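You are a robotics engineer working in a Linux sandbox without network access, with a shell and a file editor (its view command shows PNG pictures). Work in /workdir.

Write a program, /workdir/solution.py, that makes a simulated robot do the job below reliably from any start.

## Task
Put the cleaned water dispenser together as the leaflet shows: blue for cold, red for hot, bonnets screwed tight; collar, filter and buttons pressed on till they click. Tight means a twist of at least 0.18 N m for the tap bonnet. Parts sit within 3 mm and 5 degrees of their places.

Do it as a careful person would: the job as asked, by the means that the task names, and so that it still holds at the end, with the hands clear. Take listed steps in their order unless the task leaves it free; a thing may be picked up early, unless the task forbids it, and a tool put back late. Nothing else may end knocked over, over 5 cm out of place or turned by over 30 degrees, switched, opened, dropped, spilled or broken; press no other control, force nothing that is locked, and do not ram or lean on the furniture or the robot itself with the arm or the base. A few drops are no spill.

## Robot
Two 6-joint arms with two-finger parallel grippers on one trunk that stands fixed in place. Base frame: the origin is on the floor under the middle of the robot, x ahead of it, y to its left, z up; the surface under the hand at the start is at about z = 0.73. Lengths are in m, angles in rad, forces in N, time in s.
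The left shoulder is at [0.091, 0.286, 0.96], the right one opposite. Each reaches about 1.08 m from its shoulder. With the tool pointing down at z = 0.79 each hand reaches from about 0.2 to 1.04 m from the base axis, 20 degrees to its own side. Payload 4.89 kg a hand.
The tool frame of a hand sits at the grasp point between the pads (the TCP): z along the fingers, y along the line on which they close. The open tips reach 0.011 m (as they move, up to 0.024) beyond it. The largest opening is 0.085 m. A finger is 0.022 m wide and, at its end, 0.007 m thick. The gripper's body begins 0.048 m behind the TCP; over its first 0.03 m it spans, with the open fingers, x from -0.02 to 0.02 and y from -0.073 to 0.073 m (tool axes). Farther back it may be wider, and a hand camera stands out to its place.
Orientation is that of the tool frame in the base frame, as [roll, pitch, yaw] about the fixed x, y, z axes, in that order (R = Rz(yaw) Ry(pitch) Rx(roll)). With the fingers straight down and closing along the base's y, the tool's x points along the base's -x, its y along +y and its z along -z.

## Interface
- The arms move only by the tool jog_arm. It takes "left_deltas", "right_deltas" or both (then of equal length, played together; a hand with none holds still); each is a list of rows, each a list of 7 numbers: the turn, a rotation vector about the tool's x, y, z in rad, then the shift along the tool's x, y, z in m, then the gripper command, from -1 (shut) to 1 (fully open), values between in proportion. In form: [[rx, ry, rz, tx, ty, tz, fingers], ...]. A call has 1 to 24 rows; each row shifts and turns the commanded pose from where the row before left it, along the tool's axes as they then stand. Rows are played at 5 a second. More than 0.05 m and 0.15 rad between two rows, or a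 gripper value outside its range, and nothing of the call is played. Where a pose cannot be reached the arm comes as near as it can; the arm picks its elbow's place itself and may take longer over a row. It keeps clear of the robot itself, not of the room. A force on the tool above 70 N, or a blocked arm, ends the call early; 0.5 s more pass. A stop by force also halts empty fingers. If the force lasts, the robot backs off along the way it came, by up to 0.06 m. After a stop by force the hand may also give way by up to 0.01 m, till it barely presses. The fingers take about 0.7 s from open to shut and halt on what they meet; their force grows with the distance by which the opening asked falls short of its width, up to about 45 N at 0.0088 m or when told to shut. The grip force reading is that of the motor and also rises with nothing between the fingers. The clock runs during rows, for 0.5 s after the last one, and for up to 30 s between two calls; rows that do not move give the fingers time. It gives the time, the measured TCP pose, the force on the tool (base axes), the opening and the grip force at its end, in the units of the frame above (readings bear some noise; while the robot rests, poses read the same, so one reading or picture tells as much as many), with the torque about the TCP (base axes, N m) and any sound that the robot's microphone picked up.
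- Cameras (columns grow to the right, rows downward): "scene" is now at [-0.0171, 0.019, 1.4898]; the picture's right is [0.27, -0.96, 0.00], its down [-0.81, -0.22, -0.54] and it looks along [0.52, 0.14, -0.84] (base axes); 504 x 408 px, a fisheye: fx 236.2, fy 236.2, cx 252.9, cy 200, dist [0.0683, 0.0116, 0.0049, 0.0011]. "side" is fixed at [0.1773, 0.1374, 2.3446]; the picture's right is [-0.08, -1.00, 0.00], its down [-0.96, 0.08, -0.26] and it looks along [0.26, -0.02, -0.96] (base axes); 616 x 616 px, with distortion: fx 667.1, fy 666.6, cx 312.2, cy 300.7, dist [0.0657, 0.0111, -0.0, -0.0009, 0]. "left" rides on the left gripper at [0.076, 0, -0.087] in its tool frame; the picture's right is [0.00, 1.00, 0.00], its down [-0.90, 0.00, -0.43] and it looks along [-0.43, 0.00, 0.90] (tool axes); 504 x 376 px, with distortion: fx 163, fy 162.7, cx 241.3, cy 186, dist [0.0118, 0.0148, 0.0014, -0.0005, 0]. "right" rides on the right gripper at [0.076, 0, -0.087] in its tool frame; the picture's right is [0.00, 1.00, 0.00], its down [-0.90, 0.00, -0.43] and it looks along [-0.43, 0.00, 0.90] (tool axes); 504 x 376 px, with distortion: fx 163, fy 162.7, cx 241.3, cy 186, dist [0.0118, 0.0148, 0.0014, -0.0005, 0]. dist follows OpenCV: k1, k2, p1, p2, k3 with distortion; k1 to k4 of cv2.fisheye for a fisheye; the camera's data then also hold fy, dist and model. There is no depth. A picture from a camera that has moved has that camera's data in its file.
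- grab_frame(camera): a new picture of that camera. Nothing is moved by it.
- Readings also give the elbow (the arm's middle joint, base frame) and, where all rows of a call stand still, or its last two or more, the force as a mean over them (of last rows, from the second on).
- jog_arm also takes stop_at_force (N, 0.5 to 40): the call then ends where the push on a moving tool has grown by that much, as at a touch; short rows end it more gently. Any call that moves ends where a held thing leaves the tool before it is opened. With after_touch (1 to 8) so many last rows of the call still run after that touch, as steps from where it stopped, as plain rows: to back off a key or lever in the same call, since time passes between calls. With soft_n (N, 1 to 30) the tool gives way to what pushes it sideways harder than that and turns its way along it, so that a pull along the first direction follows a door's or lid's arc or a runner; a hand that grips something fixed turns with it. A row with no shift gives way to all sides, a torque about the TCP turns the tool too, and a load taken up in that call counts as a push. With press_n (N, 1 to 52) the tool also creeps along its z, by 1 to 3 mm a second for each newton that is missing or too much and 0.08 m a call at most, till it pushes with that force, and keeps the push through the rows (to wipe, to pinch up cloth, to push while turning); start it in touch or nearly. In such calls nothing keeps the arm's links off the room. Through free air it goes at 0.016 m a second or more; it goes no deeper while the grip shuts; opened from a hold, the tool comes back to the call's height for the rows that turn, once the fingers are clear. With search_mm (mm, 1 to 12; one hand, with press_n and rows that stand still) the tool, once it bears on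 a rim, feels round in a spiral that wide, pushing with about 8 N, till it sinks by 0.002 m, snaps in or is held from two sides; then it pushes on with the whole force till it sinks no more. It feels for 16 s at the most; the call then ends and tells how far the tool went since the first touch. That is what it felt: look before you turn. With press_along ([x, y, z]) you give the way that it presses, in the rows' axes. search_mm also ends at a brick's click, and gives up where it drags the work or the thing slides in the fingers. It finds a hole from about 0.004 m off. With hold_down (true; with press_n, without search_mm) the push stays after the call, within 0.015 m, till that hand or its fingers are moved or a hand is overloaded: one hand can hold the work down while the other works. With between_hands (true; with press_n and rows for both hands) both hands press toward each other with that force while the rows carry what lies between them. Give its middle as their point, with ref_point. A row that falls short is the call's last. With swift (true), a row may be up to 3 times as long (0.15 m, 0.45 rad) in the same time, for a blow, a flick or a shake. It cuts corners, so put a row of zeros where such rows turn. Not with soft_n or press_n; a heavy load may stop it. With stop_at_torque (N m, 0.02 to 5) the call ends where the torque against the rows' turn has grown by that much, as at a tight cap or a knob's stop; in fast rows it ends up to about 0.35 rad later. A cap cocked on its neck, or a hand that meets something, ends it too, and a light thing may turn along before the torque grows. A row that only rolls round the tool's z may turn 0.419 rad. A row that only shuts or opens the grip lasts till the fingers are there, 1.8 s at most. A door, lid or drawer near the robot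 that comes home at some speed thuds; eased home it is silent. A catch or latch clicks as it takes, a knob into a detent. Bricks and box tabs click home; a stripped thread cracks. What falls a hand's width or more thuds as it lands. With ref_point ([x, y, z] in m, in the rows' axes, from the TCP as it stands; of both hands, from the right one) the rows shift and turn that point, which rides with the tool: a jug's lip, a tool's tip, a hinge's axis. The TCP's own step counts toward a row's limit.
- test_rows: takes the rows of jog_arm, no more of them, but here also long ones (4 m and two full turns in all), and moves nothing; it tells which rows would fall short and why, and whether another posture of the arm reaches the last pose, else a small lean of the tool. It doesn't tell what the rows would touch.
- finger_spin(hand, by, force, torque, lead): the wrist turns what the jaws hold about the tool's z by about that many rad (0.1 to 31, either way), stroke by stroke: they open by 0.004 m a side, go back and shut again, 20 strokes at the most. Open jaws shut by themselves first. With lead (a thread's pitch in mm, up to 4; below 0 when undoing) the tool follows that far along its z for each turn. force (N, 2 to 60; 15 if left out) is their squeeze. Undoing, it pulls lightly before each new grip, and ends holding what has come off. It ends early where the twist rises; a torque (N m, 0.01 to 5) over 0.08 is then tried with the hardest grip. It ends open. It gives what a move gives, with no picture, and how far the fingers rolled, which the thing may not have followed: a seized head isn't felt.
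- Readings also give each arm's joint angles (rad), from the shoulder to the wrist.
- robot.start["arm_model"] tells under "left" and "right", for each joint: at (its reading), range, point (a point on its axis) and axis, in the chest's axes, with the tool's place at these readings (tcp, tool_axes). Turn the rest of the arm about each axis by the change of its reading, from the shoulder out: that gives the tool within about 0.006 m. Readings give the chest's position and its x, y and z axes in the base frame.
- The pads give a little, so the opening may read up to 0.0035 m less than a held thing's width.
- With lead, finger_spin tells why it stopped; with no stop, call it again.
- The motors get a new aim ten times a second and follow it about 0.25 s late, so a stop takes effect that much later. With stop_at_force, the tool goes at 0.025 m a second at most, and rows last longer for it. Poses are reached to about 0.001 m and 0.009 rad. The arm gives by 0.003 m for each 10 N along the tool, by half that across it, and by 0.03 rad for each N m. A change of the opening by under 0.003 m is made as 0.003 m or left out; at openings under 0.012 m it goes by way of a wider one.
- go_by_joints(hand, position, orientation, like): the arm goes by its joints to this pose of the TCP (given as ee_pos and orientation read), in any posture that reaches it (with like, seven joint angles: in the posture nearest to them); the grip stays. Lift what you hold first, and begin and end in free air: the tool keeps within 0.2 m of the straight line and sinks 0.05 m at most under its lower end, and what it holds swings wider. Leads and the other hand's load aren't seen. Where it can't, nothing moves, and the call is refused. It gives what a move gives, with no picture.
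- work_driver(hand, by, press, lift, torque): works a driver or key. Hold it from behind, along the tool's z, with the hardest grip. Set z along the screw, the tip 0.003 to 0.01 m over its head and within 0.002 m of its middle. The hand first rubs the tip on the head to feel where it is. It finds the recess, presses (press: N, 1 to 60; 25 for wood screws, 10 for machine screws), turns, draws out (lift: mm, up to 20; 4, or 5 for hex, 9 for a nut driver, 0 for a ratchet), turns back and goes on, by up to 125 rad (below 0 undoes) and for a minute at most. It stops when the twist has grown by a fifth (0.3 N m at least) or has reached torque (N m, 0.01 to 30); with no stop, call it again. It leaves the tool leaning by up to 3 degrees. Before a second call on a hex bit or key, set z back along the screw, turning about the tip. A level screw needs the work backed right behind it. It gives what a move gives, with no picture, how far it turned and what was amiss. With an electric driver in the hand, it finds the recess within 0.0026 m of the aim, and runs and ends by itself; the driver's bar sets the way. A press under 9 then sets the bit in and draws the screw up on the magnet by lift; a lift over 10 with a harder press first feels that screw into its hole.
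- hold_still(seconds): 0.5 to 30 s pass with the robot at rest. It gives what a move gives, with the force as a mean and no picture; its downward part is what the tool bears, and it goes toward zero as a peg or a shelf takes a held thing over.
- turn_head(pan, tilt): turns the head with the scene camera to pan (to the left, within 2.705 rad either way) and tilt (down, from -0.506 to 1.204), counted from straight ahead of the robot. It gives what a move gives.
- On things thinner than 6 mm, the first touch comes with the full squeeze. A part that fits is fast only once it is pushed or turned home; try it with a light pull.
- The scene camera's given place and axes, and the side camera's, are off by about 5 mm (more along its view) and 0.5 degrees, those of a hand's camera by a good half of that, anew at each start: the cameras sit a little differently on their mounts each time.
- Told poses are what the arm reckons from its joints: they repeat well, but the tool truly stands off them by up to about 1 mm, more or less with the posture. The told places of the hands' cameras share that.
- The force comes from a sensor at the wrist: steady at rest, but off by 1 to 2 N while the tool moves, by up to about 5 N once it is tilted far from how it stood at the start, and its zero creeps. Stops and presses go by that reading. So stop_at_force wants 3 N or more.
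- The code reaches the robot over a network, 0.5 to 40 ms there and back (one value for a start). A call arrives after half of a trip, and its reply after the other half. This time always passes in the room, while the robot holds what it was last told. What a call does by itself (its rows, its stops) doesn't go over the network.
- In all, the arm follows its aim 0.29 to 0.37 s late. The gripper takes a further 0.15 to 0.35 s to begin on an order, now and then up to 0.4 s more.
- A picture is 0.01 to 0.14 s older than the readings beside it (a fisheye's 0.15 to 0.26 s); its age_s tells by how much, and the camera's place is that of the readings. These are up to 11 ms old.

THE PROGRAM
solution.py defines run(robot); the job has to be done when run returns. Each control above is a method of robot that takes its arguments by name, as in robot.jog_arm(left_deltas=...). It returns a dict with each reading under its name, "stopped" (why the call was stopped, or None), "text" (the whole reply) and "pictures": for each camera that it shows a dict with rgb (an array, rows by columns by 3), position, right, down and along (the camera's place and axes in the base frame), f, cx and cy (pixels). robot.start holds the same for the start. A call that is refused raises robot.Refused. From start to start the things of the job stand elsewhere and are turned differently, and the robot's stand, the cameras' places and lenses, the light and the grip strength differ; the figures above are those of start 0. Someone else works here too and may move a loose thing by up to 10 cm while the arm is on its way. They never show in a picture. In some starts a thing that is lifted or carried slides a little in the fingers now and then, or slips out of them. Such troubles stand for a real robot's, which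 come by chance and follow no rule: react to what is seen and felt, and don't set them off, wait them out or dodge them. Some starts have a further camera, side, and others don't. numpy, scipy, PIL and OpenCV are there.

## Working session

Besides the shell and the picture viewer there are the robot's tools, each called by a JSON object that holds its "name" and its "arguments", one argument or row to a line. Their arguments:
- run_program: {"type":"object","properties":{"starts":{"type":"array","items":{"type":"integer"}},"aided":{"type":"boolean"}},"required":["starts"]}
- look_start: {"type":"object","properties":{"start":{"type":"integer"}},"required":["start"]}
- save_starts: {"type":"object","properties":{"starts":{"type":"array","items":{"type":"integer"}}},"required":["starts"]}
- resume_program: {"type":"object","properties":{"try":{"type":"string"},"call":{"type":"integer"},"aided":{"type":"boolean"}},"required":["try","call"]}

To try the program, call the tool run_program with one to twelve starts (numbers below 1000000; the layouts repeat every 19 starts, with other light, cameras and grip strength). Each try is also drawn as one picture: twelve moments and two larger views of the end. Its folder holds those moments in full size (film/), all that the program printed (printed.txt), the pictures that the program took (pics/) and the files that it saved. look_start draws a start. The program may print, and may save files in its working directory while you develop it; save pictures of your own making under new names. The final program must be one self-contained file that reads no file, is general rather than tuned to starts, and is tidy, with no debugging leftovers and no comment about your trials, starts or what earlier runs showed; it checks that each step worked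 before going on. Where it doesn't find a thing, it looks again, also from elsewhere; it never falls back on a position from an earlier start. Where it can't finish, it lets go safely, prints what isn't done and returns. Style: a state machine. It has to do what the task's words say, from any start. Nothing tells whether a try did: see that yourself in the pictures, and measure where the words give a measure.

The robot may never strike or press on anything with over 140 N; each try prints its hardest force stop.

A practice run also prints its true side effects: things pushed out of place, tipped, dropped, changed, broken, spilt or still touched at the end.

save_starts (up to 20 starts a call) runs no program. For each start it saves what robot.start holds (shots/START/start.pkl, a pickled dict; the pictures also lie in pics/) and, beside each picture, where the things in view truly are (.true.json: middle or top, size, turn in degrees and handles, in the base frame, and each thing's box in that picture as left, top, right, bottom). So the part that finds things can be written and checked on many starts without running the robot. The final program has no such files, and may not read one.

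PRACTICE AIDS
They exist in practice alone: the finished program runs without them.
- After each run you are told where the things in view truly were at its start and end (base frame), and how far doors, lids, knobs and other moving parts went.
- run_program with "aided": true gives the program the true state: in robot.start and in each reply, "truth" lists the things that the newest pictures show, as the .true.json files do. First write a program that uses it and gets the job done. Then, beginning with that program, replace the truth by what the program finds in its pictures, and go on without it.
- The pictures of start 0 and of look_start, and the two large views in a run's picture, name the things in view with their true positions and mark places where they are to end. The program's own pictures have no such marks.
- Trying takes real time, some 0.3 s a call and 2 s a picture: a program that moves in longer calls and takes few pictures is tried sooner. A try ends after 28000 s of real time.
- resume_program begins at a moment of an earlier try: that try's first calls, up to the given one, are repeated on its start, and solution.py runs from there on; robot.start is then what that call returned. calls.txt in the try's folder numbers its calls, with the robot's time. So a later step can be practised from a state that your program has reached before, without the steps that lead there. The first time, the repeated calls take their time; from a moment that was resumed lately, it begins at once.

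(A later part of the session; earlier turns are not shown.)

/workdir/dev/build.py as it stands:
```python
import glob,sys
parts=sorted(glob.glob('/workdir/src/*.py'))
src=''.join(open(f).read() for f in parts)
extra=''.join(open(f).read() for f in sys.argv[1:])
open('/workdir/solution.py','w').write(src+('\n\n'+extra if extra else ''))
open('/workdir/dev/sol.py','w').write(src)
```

```bash
cd /workdir; ls; ls src dev; wc -l src/*.py; cat dev/mk.sh dev/t_dbg.py dev/t_inj.py dev/lg.sh
```

```text
dev
pics
runs
shots
solution.py
src
start0
tmp
dev:
ba0.py
build.py
ds.py
ed.py
lay.py
lg.sh
m1.py
m10.py
m11.py
m12.py
m13.py
m14.py
m15.py
m16.py
m17.py
m18.py
m19.py
m2.py
m20.py
m21.py
m22.py
m23.py
m24.py
m25.py
m26.py
m27.py
m28.py
m29.py
m3.py
m30.py
m31.py
m32.py
m33.py
m34.py
m35.py
m36.py
m4.py
m5.py
m6.py
m7.py
m8.py
m9.py
mk.sh
mont.py
offline.py
pm.py
sol.py
sol_old.py
t_collect.py
t_dbg.py
t_inj.py
t_lib.py
t_pan.py
t_rec.py
t_resume.py
t_truth.py
vis0.py
vlib.py
x_lib.py

src:
a_head.py
b_shapes.py
c_arm.py
d_plan.py
e_motion.py
f1_view.py
f2_sight.py
g_job.py
   31 src/a_head.py
  281 src/b_shapes.py
  143 src/c_arm.py
  347 src/d_plan.py
  124 src/e_motion.py
  174 src/f1_view.py
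  302 src/f2_sight.py
  502 src/g_job.py
 1904 total
#!/bin/bash
# mk.sh [FLIP list] [DROP list]
cd /workdir
if [ -n "$1" ]; then sed "s/@FLIP@/$1/; s/@DROP@/$2/" dev/t_inj.py > tmp/inj.py; python dev/build.py dev/t_dbg.py tmp/inj.py; else python dev/build.py dev/t_dbg.py; fi
python -m pyflakes solution.py 2>/dev/null | head; python -c "import ast;ast.parse(open('solution.py').read())"
import pickle, time as _time
np.set_printoptions(precision=1,suppress=True,linewidth=170)
_p=print; _log=open('log.txt','w'); G=dict(truth=None,n=0,state='',job=None,t0=_time.process_time())
def print(*a):
    _p(*a,file=_log,flush=True); _p(*a)
def log(*a): _p(*a,file=_log,flush=True)
def _picture(self):
    r=self.link.robot.grab_frame(camera=self.side); p=r['pictures'][self.side]; G['truth']=r.get('truth'); G['n']+=1; job=G['job']
    if G['state']!='debug' or G.get('save'):
        pickle.dump({'pic':p,'truth':G['truth'],'mounts':job.sight.mounts,'dispenser':job.world.dispenser and (job.world.dispenser.origin,job.world.dispenser.axes),
                 'held':job.held and (job.held.origin,job.held.axes),'fitted':len(job.world.fitted),'loose':[(q.kind.name,q.colour,q.frame.origin,q.frame.axes) for q in job.world.loose],
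                 'read':{k:v for k,v in self.link.reply.items() if k not in('pictures','truth','arm_model')}},open(f"{G['n']:03d}_{G.get('save') or G['state']}_{job.step.kind.name}.pkl",'wb'))
    return p
Hand.picture=_picture
def _near(kind,at):
    c=[t for t in G['truth'] or () if t['name'].split()[-1]==kind.name]
    return min(c,key=lambda t:length(np.array(t['centre'])-at)) if c else None
def _dtruth():
    for t in G['truth'] or ():
        if 'dispenser' in t['name']:
            a=np.radians(t['yaw'])-PI/2; c=t['centre']; return Frame.level(c[0]-.045*np.cos(a),c[1]-.045*np.sin(a),0.73,a)
def _peek(job,save=None):
    st=G['state']; G['state']='debug'; G['save']=save; job.hand.picture(); G['state']=st; G['save']=None
def _dump(job,tag):
    w=job.world; F=lambda f:f and (f.origin,f.axes)
    pickle.dump(dict(field=w.clutter.field.astype(np.float16),tabletop=w.clutter.tabletop,sides=w.sides,dispenser=F(w.dispenser),fitted=len(w.fitted),loose=[(q.kind.name,q.colour,*F(q.frame)) for q in w.loose],
       poses={s:h.pose for s,h in job.hands.items()},held=F(job.held),start={k:job.link.robot.start[k] for k in('arm_model','chest position')}),open(f"world_{G['n']:03d}_{tag}.pk",'wb'))
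def DEBUG(tag,*a,job=None,part=None):
    job=G['job']=job or G['job']; aided='truth' in job.link.robot.start
    if tag=='state':
        last,G['state']=G['state'],a[0]; t=round(job.link.reply['time'])
        if last=='search':
            _dump(job,'search'); D=_dtruth()
            log('SEARCHED t',t,'views',len(job.views),'parts',len(job.world.loose),'D err',D and D.inner(job.world.dispenser.origin)*1e3,[f'{q.kind.name[:3]}{round(np.degrees(q.frame.tilt)) or ""} {q.score:.2f}' for q in job.world.loose],{s:m*1e3 for s,m in job.sight.mounts.items()})
        if a[0]=='inspect': pl=job.plan; log(job.step.label,'t',t,'cpu',round(_time.process_time()-G['t0']),pl.side,'cost',round(pl.cost,1),'lean',round(np.degrees(pl.pick[4])),round(np.degrees(pl.place[4])),'SPOT' if pl.spot else '')
        if a[0]=='recover': _dump(job,'recover'); log('   at t',t,'D',job.world.dispenser and job.world.dispenser.inner(job.hand.pose[:3])*1e3,'w',job.hand.width,job.link.sounds[-1:])
    elif tag=='follow':
        t=_near(part.kind,part.middle)
        log('   follow',*a[1:],'err',t and (part.middle-t['centre'])@job.hand.frame.axes*1e3,t and t['tilt'] or '')
    elif tag in('held','aligned'):
        if aided:
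            _peek(job,tag); c=job.carried; t=_near(c.kind,c.middle); D=_dtruth()
            if t: log('  ',tag,'true-believed (tool)',(t['centre']-c.middle)@job.hand.frame.axes*1e3,'tilt',t['tilt'],'true off seat (D)',(D.inner(t['centre'])-job.step.seat-job.step.short)[:2]*1e3 if D and tag=='aligned' else '')
    elif tag=='done':
        if aided:
            _peek(job,tag); k=job.step.kind; at=job.world.seat(job.step).origin+k.height/2*UP; t=_near(k,at); D=_dtruth()
            log('   DONE',t and D and (D.inner(t['centre'])-job.step.seat-k.height/2*UP)*1e3,'tilt',t and t['tilt'],job.link.sounds[job.quiet:])
    elif tag=='no route':
        _dump(job,'noroute'); log('   no route',a[0],a[1]*1e3,a[2]*1e3)
    else: log('  ',tag,*a)
_call=Link.call; _T0=_time.time()
class Watchdog(BaseException): pass
def _guarded(self,control,**k):
    G['calls']=G.get('calls',0)+1
    if G['calls']>1800 or G.get('n',0)>500: raise Watchdog('too long')
    return _call(self,control,**k)
Link.call=_guarded
_run=run
def run(robot):
    try: _run(robot)
    except Watchdog: print('WATCHDOG')

# ---- practice only: provoke falls to exercise the recovery
_rng=np.random.default_rng(int(_time.time()*1000)%2**31); INJ=dict(done=set(),blind=False)
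FLIP=@FLIP@; DROP=@DROP@
_choose=Assembly.choose
def choose(self):
    lab=self.step.label
    if lab in FLIP and lab not in INJ['done']:
        INJ['done'].add(lab); INJ['blind']=True; log('INJ flip',lab)
        for p in self.world.loose:
            if p.kind is self.step.kind and p.colour==self.step.colour: p.swap_ends()
    if INJ['blind'] and self.part and self.part.kind is self.step.kind and self.plan.spot and self.plan.spot.tilt<.1 and self.part.frame.tilt<.1:
        INJ['blind']=False; log('INJ flipped')
        for p in self.world.loose:
            if p.kind is self.step.kind and p.frame.tilt>3: p.swap_ends(); p.frame.origin[0]+=0
    return _choose(self)
Assembly.choose=choose
_ff=Sight.find_foot
def find_foot(self,view,part):
    if not INJ['blind']: _ff(self,view,part)
Sight.find_foot=find_foot
_carry=Assembly.carry
def carry(self):
    lab=self.step.label
    if lab in DROP and lab not in INJ['done']:
        INJ['done'].add(lab); h=self.hand; p=h.pose; p[4]+=_rng.choice([-1,1])*_rng.uniform(.1,.6)*(abs(p[4])<.5); p[2]+=_rng.uniform(0,.04)
        self.go(h,p); log('INJ drop',lab,'from',round(self.carried.frame.origin[2]-.73,3)); w=h.width; h.open(min(w+.012,.085)); h.play(h.still(5)); h.shut(); raise Slip('dropped on purpose')
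    return _carry(self)
Assembly.carry=carry
#!/bin/bash
# condensed log
grep -v -E '^   (dispenser|held|follow .* 0\.[6-9][0-9]* err \[ *-?[01]\.[0-9]* +-?[01]\.[0-9]* |socket [0-9.]* -?0\.0|seated [0-9]+ (1\.0|0\.[5-9]))' /workdir/runs/$1/log.txt | sed 's/true-believed (tool)//; s/true off seat (D)/off/; s/heard: //g' | cut -c1-${2:-170}
```

```bash
cd /workdir; cat src/g_job.py
```

```text
# ------------------------------------------------------------------------------------------------
# The job
# ------------------------------------------------------------------------------------------------

PARKING = {"left": np.array([0.40, 0.40, 1.22, 0, 0]), "right": np.array([0.40, -0.40, 1.22, 0, 0])}
TABLE = 0.73
LEAD = 0.0015 / (2 * PI)
TIGHT = 0.33
MOST_TROUBLES = 8
MOST_CARRIES = 16
MOST_STROKES = 80
# Where a part is tried on its seat in turn: along the pads and across them.
TRIES = 0.001 * np.array([(0, 0), (2.5, 0), (-2.5, 0), (0, 2), (0, -2), (4.5, 0), (-4.5, 0)])
# How far beyond its seat a pan or a grille is pushed in turn till it sits.
NUDGES = (0.0015, 0.004, 0.006)


def survey_poses(side, attempt):
    """Poses from which a hand's camera sees its half of the table; other ones for each attempt."""
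    out = 1 if side == "left" else -1
    near, far, inner, outer = ((.36, .85, .13, .40), (.40, .82, .18, .34), (.43, .78, .11, .37))[attempt % 3]
    tour = ((near, outer, 0, -.15), (far - .25, outer, 0, 0), (far, outer, -2.6, 0),
            (far - .05, inner, -2.6, 0), (far - .25, inner, 0, 0), (near, inner, 0, -.15))
    return [np.array([x, out * y, TABLE + 0.39, out * yaw, lean]) for x, y, yaw, lean in tour]


class Assembly:
    """The state machine. A state is a method that does its work and returns the next state.

    survey -> calibrate -> search -> choose -> approach -> inspect -> grasp -> carry -> align -> insert
           -> rest, press or screw -> check -> advance -> choose ... -> finish
    The pan goes align -> lodge -> check. Pan and grille go check -> nudge -> check till they sit.
    A part that must change hands, or be stood up, goes carry -> set_down -> choose.
    Any trouble leads to recover, and from there to survey, or at last to give_up.
    """

    def __init__(self, robot):
        self.link = Link(robot)
        self.hands = {side: Hand(self.link, side) for side in PARKING}
        self.world = World(TABLE, Clutter(TABLE))
        self.planner = Planner(self.world, {side: hand.model for side, hand in self.hands.items()}, PARKING)
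        self.sight = Sight(self.world)
        self.hand, self.views, self.calibrated = self.hands["left"], [], False
        self.part = self.plan = self.route = self.held = self.retreat = None
        self.troubles = self.carries = self.nudged = self.turned = self.quiet = 0
        self.over_seat = False

    def run(self):
        state = self.survey
        while state:
            try:
                DEBUG("state", state.__name__, job=self)
                state = state()
            except Trouble as trouble:
                print(f"{self.step.label}: {trouble}")
                self.held = None if isinstance(trouble, Slip) else self.held
                self.troubles += 1
                state = self.recover if self.troubles <= MOST_TROUBLES else self.give_up

    @property
    def step(self):
        return STEPS[min(len(self.world.fitted), len(STEPS) - 1)]

    @property
    def carried(self):
        """The held part, where it is now."""
        return Part(self.part.kind, self.part.colour, self.hand.frame @ self.held)

    # Getting about and looking

    def way(self, hand, goal):
        load = part_spheres(self.part.kind, self.held) if self.held and hand is self.hand else None
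        self.planner.resting = {side: other.pose for side, other in self.hands.items()}
        way = self.planner.route(hand.side, hand.pose, goal, hand.width, load, self.part if load is not None else None)
        self.planner.resting = dict(PARKING)
        DEBUG("no route", hand.side, hand.pose, goal, job=self) if not way else None
        return way if way and hand.can_follow(way) else None

    def go(self, hand, goal):
        """Takes the hand to the goal if there is a free way, and tells whether there was."""
        way = self.way(hand, goal)
        if way:
            self.retreat = None
            hand.move(way)
        return bool(way)

    def travel(self, hand, goal):
        if not self.go(hand, goal):
            raise Trouble(f"no free way for the {hand.side} hand")

    def take_turn(self, side):
        """Parks the other hand, so that this one has room."""
        for hand in self.hands.values():
            if hand.side != side and span(hand.pose, PARKING[hand.side]) > 0.02:
                self.hand = hand
                self.travel(hand, PARKING[hand.side])
        self.hand = self.hands.get(side, self.hand)

    def look(self):
        hand = self.hand
        return View(hand.picture(), hand.frame, hand.width, self.sight.mounts[hand.side])

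    def look_from(self, viewpoints):
        """A list with the view from the first of the viewpoints that can be reached."""
        for side, pose in viewpoints[:5]:
            self.take_turn(side)
            if self.go(self.hand, pose):
                return [self.look()]
        return []

    # States that find out how things stand

    def survey(self):
        world, sight = self.world, self.sight
        self.views = [view for side in sorted(self.hands, key=lambda side: side != self.hand.side)
                      for pose in survey_poses(side, self.troubles) for view in self.look_from([(side, pose)])]
        if not (self.calibrated and sight.follow_dispenser(self.views)):
            sight.find_dispenser(self.views)
            if not (sight.follow_dispenser if self.calibrated else sight.calibrate)(self.views):
                raise Trouble("the dispenser is not in sight")
        sight.find_clutter(self.views)
        return self.search if self.calibrated else self.calibrate

    def calibrate(self):
        """Each camera looks at the dispenser from three sides, which tells how it sits on its hand."""
        marks = self.world.dispenser.outer([(TAP_X, y, TAP_TOP + .005) for y in (COLD_Y, HOT_Y)]
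                                           + [(x, y, BODY.z1 + .005) for x in (-.07, .09) for y in (-.09, .09)])
        for side in sorted(self.hands, key=lambda side: side != self.hand.side):
            for yaw in (-2.0, 0.0, 2.0):
                self.views += self.look_from(self.planner.viewpoints(marks, [side], yaw + np.array([-0.4, 0, 0.4])))
        self.calibrated = self.sight.calibrate(self.views)
        if not self.calibrated:
            raise Trouble("the pictures of the dispenser do not agree")
        return self.search

    def search(self):
        """Looks into what the dispenser has hidden, and finds the parts; if one is missing, it looks all round it."""
        world, sight = self.world, self.sight
        for _ in range(3):
            hidden = sight.unseen(self.views)
            if len(hidden) >= 4:
                self.views += self.look_from(self.planner.viewpoints(hidden, self.hands))
        sight.find_parts(self.views)
        if len(world.loose) + len(world.fitted) < len(STEPS):
            strip = np.mgrid[.12:.21:.04, -.12:.13:.06, .01:.02].reshape(3, -1).T
            for quarter in range(4):
                points = world.dispenser.outer(strip @ turn_z(quarter * PI / 2))
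                self.views += self.look_from(self.planner.viewpoints(points, self.hands))
            sight.find_parts(self.views)
        sight.find_clutter(self.views)
        return self.choose

    # States that take a part and carry it

    def choose(self):
        step = self.step
        parts = [part for part in self.world.loose if part.kind is step.kind and part.colour == step.colour]
        if self.over_seat and len(parts) < sum(later[1:3] == step[1:3] for later in STEPS[len(self.world.fitted):]):
            return self.resume
        if not parts:
            raise Trouble("the part is not in sight")
        self.over_seat = False
        self.carries += 1
        if self.carries > MOST_CARRIES:
            return self.give_up
        for self.world.clutter.trim in (0.0, 0.005, 0.01, 0.015):
            for self.plan, self.part in itertools.islice(self.planner.carries(step, parts), 20):
                plan, hover = self.plan, raised(self.plan.pick, HOVER)
                load = part_spheres(step.kind, tool_frame(plan.pick).inverse() @ self.part.frame)
                self.route = self.planner.route(plan.side, hover, self.destination(), plan.grasp.width, load, self.part)
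                if self.route:
                    self.take_turn(plan.side)
                    if self.hand.width > taking_width(plan.grasp) + 0.01:
                        self.hand.open(taking_width(plan.grasp))
                    if self.go(self.hand, hover):
                        return self.inspect
        raise Trouble("no way to take the part")

    def destination(self):
        return raised(self.plan.place, 0.02 + (0 if self.plan.spot else standoff(self.step)))

    def inspect(self):
        """Looks at the part from above: it must still be where, and the way up, that the plan has it."""
        part, pick = self.part, self.plan.pick
        self.hand.open(taking_width(self.plan.grasp))
        planned, view = part.frame, self.look()
        if not self.sight.follow(view, part, doubt=True):
            raise Trouble("the part is no longer where it was")
        if any(self.sight.gone(view, other) for other in self.world.loose):
            raise Trouble("another part has been moved")
        self.sight.find_foot(view, part)
        moved = part.frame @ planned.inverse()
        if moved.tilt > 0.1 or span(pick, following(pick, moved)) > 0.015:
            return self.choose
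        self.plan = self.plan._replace(pick=following(pick, moved))
        return self.grasp

    def grasp(self):
        """Looks at the part again from close by, shuts the fingers on it and lifts it."""
        hand, part, pick = self.hand, self.part, self.plan.pick
        self.retreat = hand.pose
        hand.move([raised(pick, 0.02)], 0.012)
        hand.settle(raised(pick, 0.008))
        planned = part.frame
        if not self.sight.follow(self.look(), part) or length(part.frame.origin - planned.origin) > 0.008:
            raise Trouble("the part is no longer where it was")
        pick = following(pick, part.frame @ planned.inverse())
        if hand.feel(pick[:3] - hand.pose[:3]):
            raise Trouble("the fingers met something")
        hand.shut()
        self.check_grip()
        self.held = hand.frame.inverse() @ part.frame
        self.held.origin[1] = (tool_frame(pick).inverse() @ part.frame).origin[1]
        DEBUG("held", job=self)
        hand.rise(HOVER)
        return self.carry

    def check_grip(self):
        if abs(self.hand.width - self.plan.grasp.width) > 0.002:
            raise (Slip if self.hand.width < 0.001 else Trouble)(f"the fingers are {self.hand.width * 1000:.1f} mm apart")

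    def carry(self):
        self.retreat = None
        if self.hand.can_follow(self.route):
            self.hand.move(self.route)
        else:
            self.travel(self.hand, self.destination())
        return self.set_down if self.plan.spot else self.align

    def set_down(self):
        hand, part, spot = self.hand, self.part, self.plan.spot
        hand.feel((spot.origin[2] - 0.003 - self.carried.frame.origin[2]) * UP)
        part.frame = part.kind.resting(*self.carried.middle[:2], self.world.table,
                                       self.carried.frame.yaw if part.kind.oblong else spot.yaw, spot.tilt)
        hand.open(leaving_width(self.plan.grasp) + 0.006)
        self.held = None
        if spot.tilt:
            hand.play(hand.shift(-0.04 * hand.frame.axes[:, 2]))
        hand.rise(HOVER)
        return self.choose

    # States that fit the part

    def let_go(self, height):
        self.hand.open(leaving_width(self.plan.grasp))
        self.held, self.part.frame = None, self.world.seat(self.step)
        self.hand.rise(height)

    def align(self):
        step, hand = self.step, self.hand
        self.retreat = hand.pose
        if not (step.kind.oblong or self.sight.follow_dispenser([self.look()], self.carried)):
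            raise Trouble("the dispenser is no longer where it was")
        place = self.world.release(step)
        pose = self.plan.place.copy()
        pose[3] += wrap(2 * (place.yaw - (tool_frame(pose) @ self.held).yaw)) / 2 * step.kind.oblong
        pose[:3] = place.origin + standoff(step) * UP - tool_axes(pose) @ self.held.origin
        hand.settle(pose)
        self.check_grip()
        self.over_seat, self.quiet, self.nudged, self.turned = True, len(self.link.sounds), 0, 0.0
        DEBUG("aligned", job=self)
        return self.lodge if step.kind is PAN else self.insert

    def height_left(self):
        return self.carried.frame.origin[2] - self.world.release(self.step).origin[2]

    def lower(self):
        """Lowers the held part till it meets something, and tells whether it is down."""
        beyond = 0.0 if self.step.kind in (SPRING, GRILLE) else 0.002
        self.hand.feel(-(self.height_left() + beyond) * UP, stride=0.002)
        DEBUG("down", round(self.height_left() * 1e3, 1), self.hand.reading("force"))
        return self.height_left() < 0.002

    def feel_round(self):
        """Searches for the way down from each rim that the part meets, and tells whether it gets down."""
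        for _ in range(3):
            height = self.height_left()
            self.hand.press(8, search_mm=3)
            DEBUG("search", self.link.reply["stopped"])
            if self.lower():
                return True
            if self.height_left() > height - 0.002:
                break
        return False

    def insert(self):
        """Lowers the part onto its seat; where it does not get down, it tries again a little aside."""
        hand, above = self.hand, self.hand.pose
        for aside in TRIES:
            if aside.any():
                DEBUG("aside", aside * 1e3)
                hand.rise(above[2] - hand.pose[2])
                hand.settle(above + np.r_[turn_z(above[3]) @ (*aside, 0), 0, 0])
            down = self.lower() or self.feel_round()
            self.check_grip()
            if down:
                return getattr(self, self.step.fastening)
        raise Trouble(f"it stops {self.height_left() * 1000:.0f} mm too high")

    def rest(self):
        self.let_go(0.02 if self.step.kind.oblong else standoff(self.step))
        return self.nudge if self.step.kind is GRILLE else self.check

    def press(self):
        hand, step = self.hand, self.step
        self.let_go(0.0)
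        if not self.snapped():
            touch = pressing_pose(self.world.release(step).origin + step.kind.height * UP, *hand.pose[3:])
            hand.rise(touch[2] + 0.012 - hand.pose[2])
            hand.shut()
            hand.settle(raised(touch, 0.005), 0.0006)
            hand.feel(-0.009 * UP, stride=0.002)
            for force in (15, 25, 35, 44, 52):
                hand.press(force)
                if self.snapped():
                    DEBUG("snap at", force)
                    break
            else:
                raise Trouble("it does not click")
        hand.rise(0.03)
        return self.check

    def snapped(self):
        return any("snap" in sound or "click" in sound for sound in self.link.sounds[self.quiet:])

    def screw(self):
        """Turns the bonnet down stroke by stroke, and goes on in small steps once it resists."""
        hand, grasp = self.hand, self.plan.grasp
        axis, start = self.carried.frame.origin, hand.pose[3]
        self.held, self.part.frame = None, self.world.seat(self.step)
        stroke = self.planner.stroke_room(hand.side, self.step, start, grasp, self.part, LEAST_GAP / 2)[0] * YAWS[1]
        turned, resists, idle, first_push = 0.0, False, self.twist(axis), hand.reading("force")
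        for _ in range(min(MOST_STROKES, int(10 * PI / stroke)) if stroke else 0):
            angles = np.linspace(0, stroke, int(stroke / (0.07 if resists else 0.1)) + 2)[1:]
            poses = raised(holding_poses(axis, start - angles, grasp), -LEAD * (turned + angles))
            rows = hand.rows([tool_frame(pose) for pose in poses])
            if resists:
                for row in rows:
                    hand.play([row] + hand.still(1))
                    if self.twist(axis) - idle > TIGHT:
                        break
                resists = self.twist(axis) - idle > 0.1
            elif turned < PI:
                resists = hand.press(4, rows + hand.still(1), stop_at_torque=0.15)
            else:
                resists = hand.play(rows + hand.still(1), stop_at_torque=0.15)
            twist, push, end = self.twist(axis), hand.reading("force"), hand.pose[3]
            turned, self.turned = turned + start - end, self.turned + start - end
            hand.open(leaving_width(grasp))
            idle = self.twist(axis)
            if twist - idle > 0.8 * TIGHT:
                DEBUG("tight", round(twist - idle, 2), "after", round(turned, 1), "stroke", round(stroke, 1))
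                if self.turned < 4 * PI:
                    raise Trouble("the bonnet jams before it is down")
                hand.rise(0.04)
                return self.check
            DEBUG("stroke", np.r_[(first_push - hand.reading("force"))[:2], (push - hand.reading("force"))[:2]], round(twist - idle, 2))
            axis[:2] += 0.00008 * ((first_push + push) / 2 - hand.reading("force"))[:2]
            hand.move(list(raised(holding_poses(axis, np.linspace(end, start, 6), grasp), -LEAD * turned)))
            hand.shut()
            first_push = hand.reading("force")
        raise Trouble("the bonnet does not get tight")

    def twist(self, axis):
        """The torque on the tool about the upright line through `axis`."""
        hand = self.hand
        return (hand.reading("wrist_torque") + np.cross(hand.frame.origin - axis, hand.reading("force")))[2]

    def lodge(self):
        """The pan has a millimetre of room between its rails, so its near end dips in first and feels for the rail."""
        hand, step, place = self.hand, self.step, self.world.release(self.step)
        outward = place.axes[:, 1] * np.sign(place.inner(hand.frame.origin)[1])
        end = hand.frame.inner(self.carried.frame.origin + 0.075 * outward + 0.006 * UP)
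        hand.move([leaned(hand.pose, PAN_DIP, hand.frame.outer(end)) - np.r_[0.007 * outward, 0, 0]], 0.004)
        hand.feel((self.world.table + step.meet - hand.frame.outer(end)[2]) * UP, stride=0.002)
        DEBUG("dipped", self.world.dispenser.inner(hand.frame.outer(end)) * 1e3, hand.reading("force"))
        if not hand.feel(0.02 * outward, stride=0.001):
            raise Trouble("it does not find the rail")
        DEBUG("rail", self.world.dispenser.inner(hand.frame.outer(end)) * 1e3, hand.reading("force"))
        hand.move([leaned(hand.pose, -PAN_DIP, hand.frame.outer(end)) - np.r_[0.0007 * outward, 0, 0]], 0.003)
        hand.feel((0.001 - self.height_left()) * UP, force=8, stride=0.002)
        DEBUG("down", round(self.height_left() * 1e3, 1), self.world.dispenser.inner(hand.frame.outer(end)) * 1e3, hand.reading("force"))
        if self.height_left() > 0.007:
            raise Trouble("it does not go down between the rails")
        hand.feel(-(step.short[0] + 0.002) * place.axes[:, 0], stride=0.001)
        DEBUG("slid", self.world.dispenser.inner(self.carried.frame.origin) * 1e3, hand.reading("force"))
        self.let_go(0.03)
        return self.check

    def push(self, way, beyond):
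        """Pushes pan or grille toward its seat with shut fingers, just above the rim behind which it has to drop."""
        step, seat, plate = self.step, self.world.seat(self.step), self.step.kind.solids[0]
        outward, travel = seat.axes @ way, np.dot(way, step.short) + 0.008 + beyond
        edge, breadth = np.array([plate.dx, plate.dy])[::1 if way[0] else -1] + plate.radius
        contact = seat.outer(step.short[0] * np.array([1, 0, 0]) + (edge + 0.008) * np.array(way) + (step.meet + 0.003 - step.seat[2]) * UP)
        for side, pose in self.planner.nudges(contact, outward, travel, 0.3 * breadth, self.part)[:4]:
            self.take_turn(side)
            self.hand.shut()
            if self.go(self.hand, raised(pose, 0.02)):
                self.retreat = self.hand.pose
                self.hand.move([pose], 0.006)
                met = self.hand.feel(-travel * outward, stride=0.001)
                DEBUG("nudged", way, beyond, side, met, np.degrees(pose[3:]))
                self.hand.move([pose, self.retreat], 0.01)
                return

    def nudge(self):
        """Pushes from both ends, so that the part drops in at the back, and then from the front."""
        beyond = NUDGES[self.nudged]
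        self.nudged += 1
        for way in ((0, 1, 0), (0, -1, 0), (1, 0, 0)):
            self.push(way, beyond + 0.0035 * way[0])
        return self.check

    def check(self):
        """Looks whether the part sits on its seat, from elsewhere if need be."""
        step, seat = self.step, self.world.seat(self.step)
        DEBUG("done", job=self)
        if step.kind in (BAFFLE, COLLAR, FILTER, VALVE, SPRING) and self.sight.seated(self.look(), step):
            return self.advance
        facing = seat.axes @ ((0.5, 0, 0.87) if step.kind.oblong else UP)
        viewpoints = self.planner.viewpoints(seat.outer(step.kind.solids[0 if step.kind.oblong else -1].corners[32:]),
                                             self.hands, facing=facing)
        for first in (0, 3):
            for view in self.look_from(viewpoints[first:]):
                self.sight.follow_dispenser([view])
                if self.sight.seated(view, step):
                    return self.advance
        if step.kind.oblong and self.nudged < len(NUDGES):
            return self.nudge
        raise Trouble("it is not seen on its seat")

    def advance(self):
        self.world.loose.remove(self.part)
        self.world.fitted.append(self.step)
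        self.troubles, self.carries, self.over_seat = 0, 0, False
        return self.choose if len(self.world.fitted) < len(STEPS) else self.finish

    def finish(self):
        self.take_turn(None)
        print("The dispenser is put together.")

    # States after trouble

    def recover(self):
        """Gets clear, puts back on the table what is still in the hand, and looks at everything afresh."""
        hand = self.hand
        if not self.held and hand.fingers == -1 and hand.width > 0.001:
            hand.open(min(hand.width + 0.012, FULL_OPENING))
        retreat, self.retreat = self.retreat, None
        if retreat is not None:
            hand.feel((retreat[2] - hand.pose[2]) / 2 * UP, force=8)
            hand.move([retreat], 0.01)
        if self.held:
            tilt = round(np.degrees(self.part.frame.tilt))
            for self.plan in self.planner.moves(self.part, [self.plan[:4]], tilt):
                if self.go(hand, self.destination()):
                    self.set_down()
                    break
        if self.held or not self.go(hand, PARKING[hand.side]):
            hand.feel(-0.01 * hand.frame.axes[:, 2], force=8)
            raise Trouble(f"the {hand.side} hand is hemmed in")
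        self.take_turn(hand.side)
        for hand in self.hands.values():
            hand.open(FULL_OPENING)
        return self.survey

    def resume(self):
        """The part was left over its seat and is not on the table, so the hand goes back to finish the step."""
        step, plan = self.step, self.plan
        self.part = Part(step.kind, step.colour, self.world.release(step))
        self.world.loose.append(self.part)
        if step.fastening == "rest":
            return self.check
        self.take_turn(plan.side)
        self.hand.open(leaving_width(plan.grasp))
        place = holding_poses(self.part.frame.origin, plan.place[3] - plan.grasp.yaw, plan.grasp)
        self.travel(self.hand, raised(place, standoff(step)))
        self.retreat = self.hand.pose
        if self.hand.feel(-standoff(step) * UP):
            raise Trouble("the fingers met something")
        self.hand.shut()
        self.check_grip()
        self.held = self.hand.frame.inverse() @ self.part.frame
        return getattr(self, step.fastening)

    def give_up(self):
        """Lowers what is held till it rests on something, lets go, and parks the hands if they can get away."""
        try:
            if self.held:
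                self.hand.feel((self.world.table - self.carried.frame.origin[2]) * UP)
                self.let_go(0.0)
            self.take_turn(None)
        except Trouble as trouble:
            print(trouble)
        print("Not done:", ", ".join(step.label for step in STEPS[len(self.world.fitted):]))


def run(robot):
    Assembly(robot).run()
```

```bash
cd /workdir; cp -r src tmp/src_v4; dev/mk.sh; wc solution.py
```

```text
  1967  11523 103056 solution.py
```

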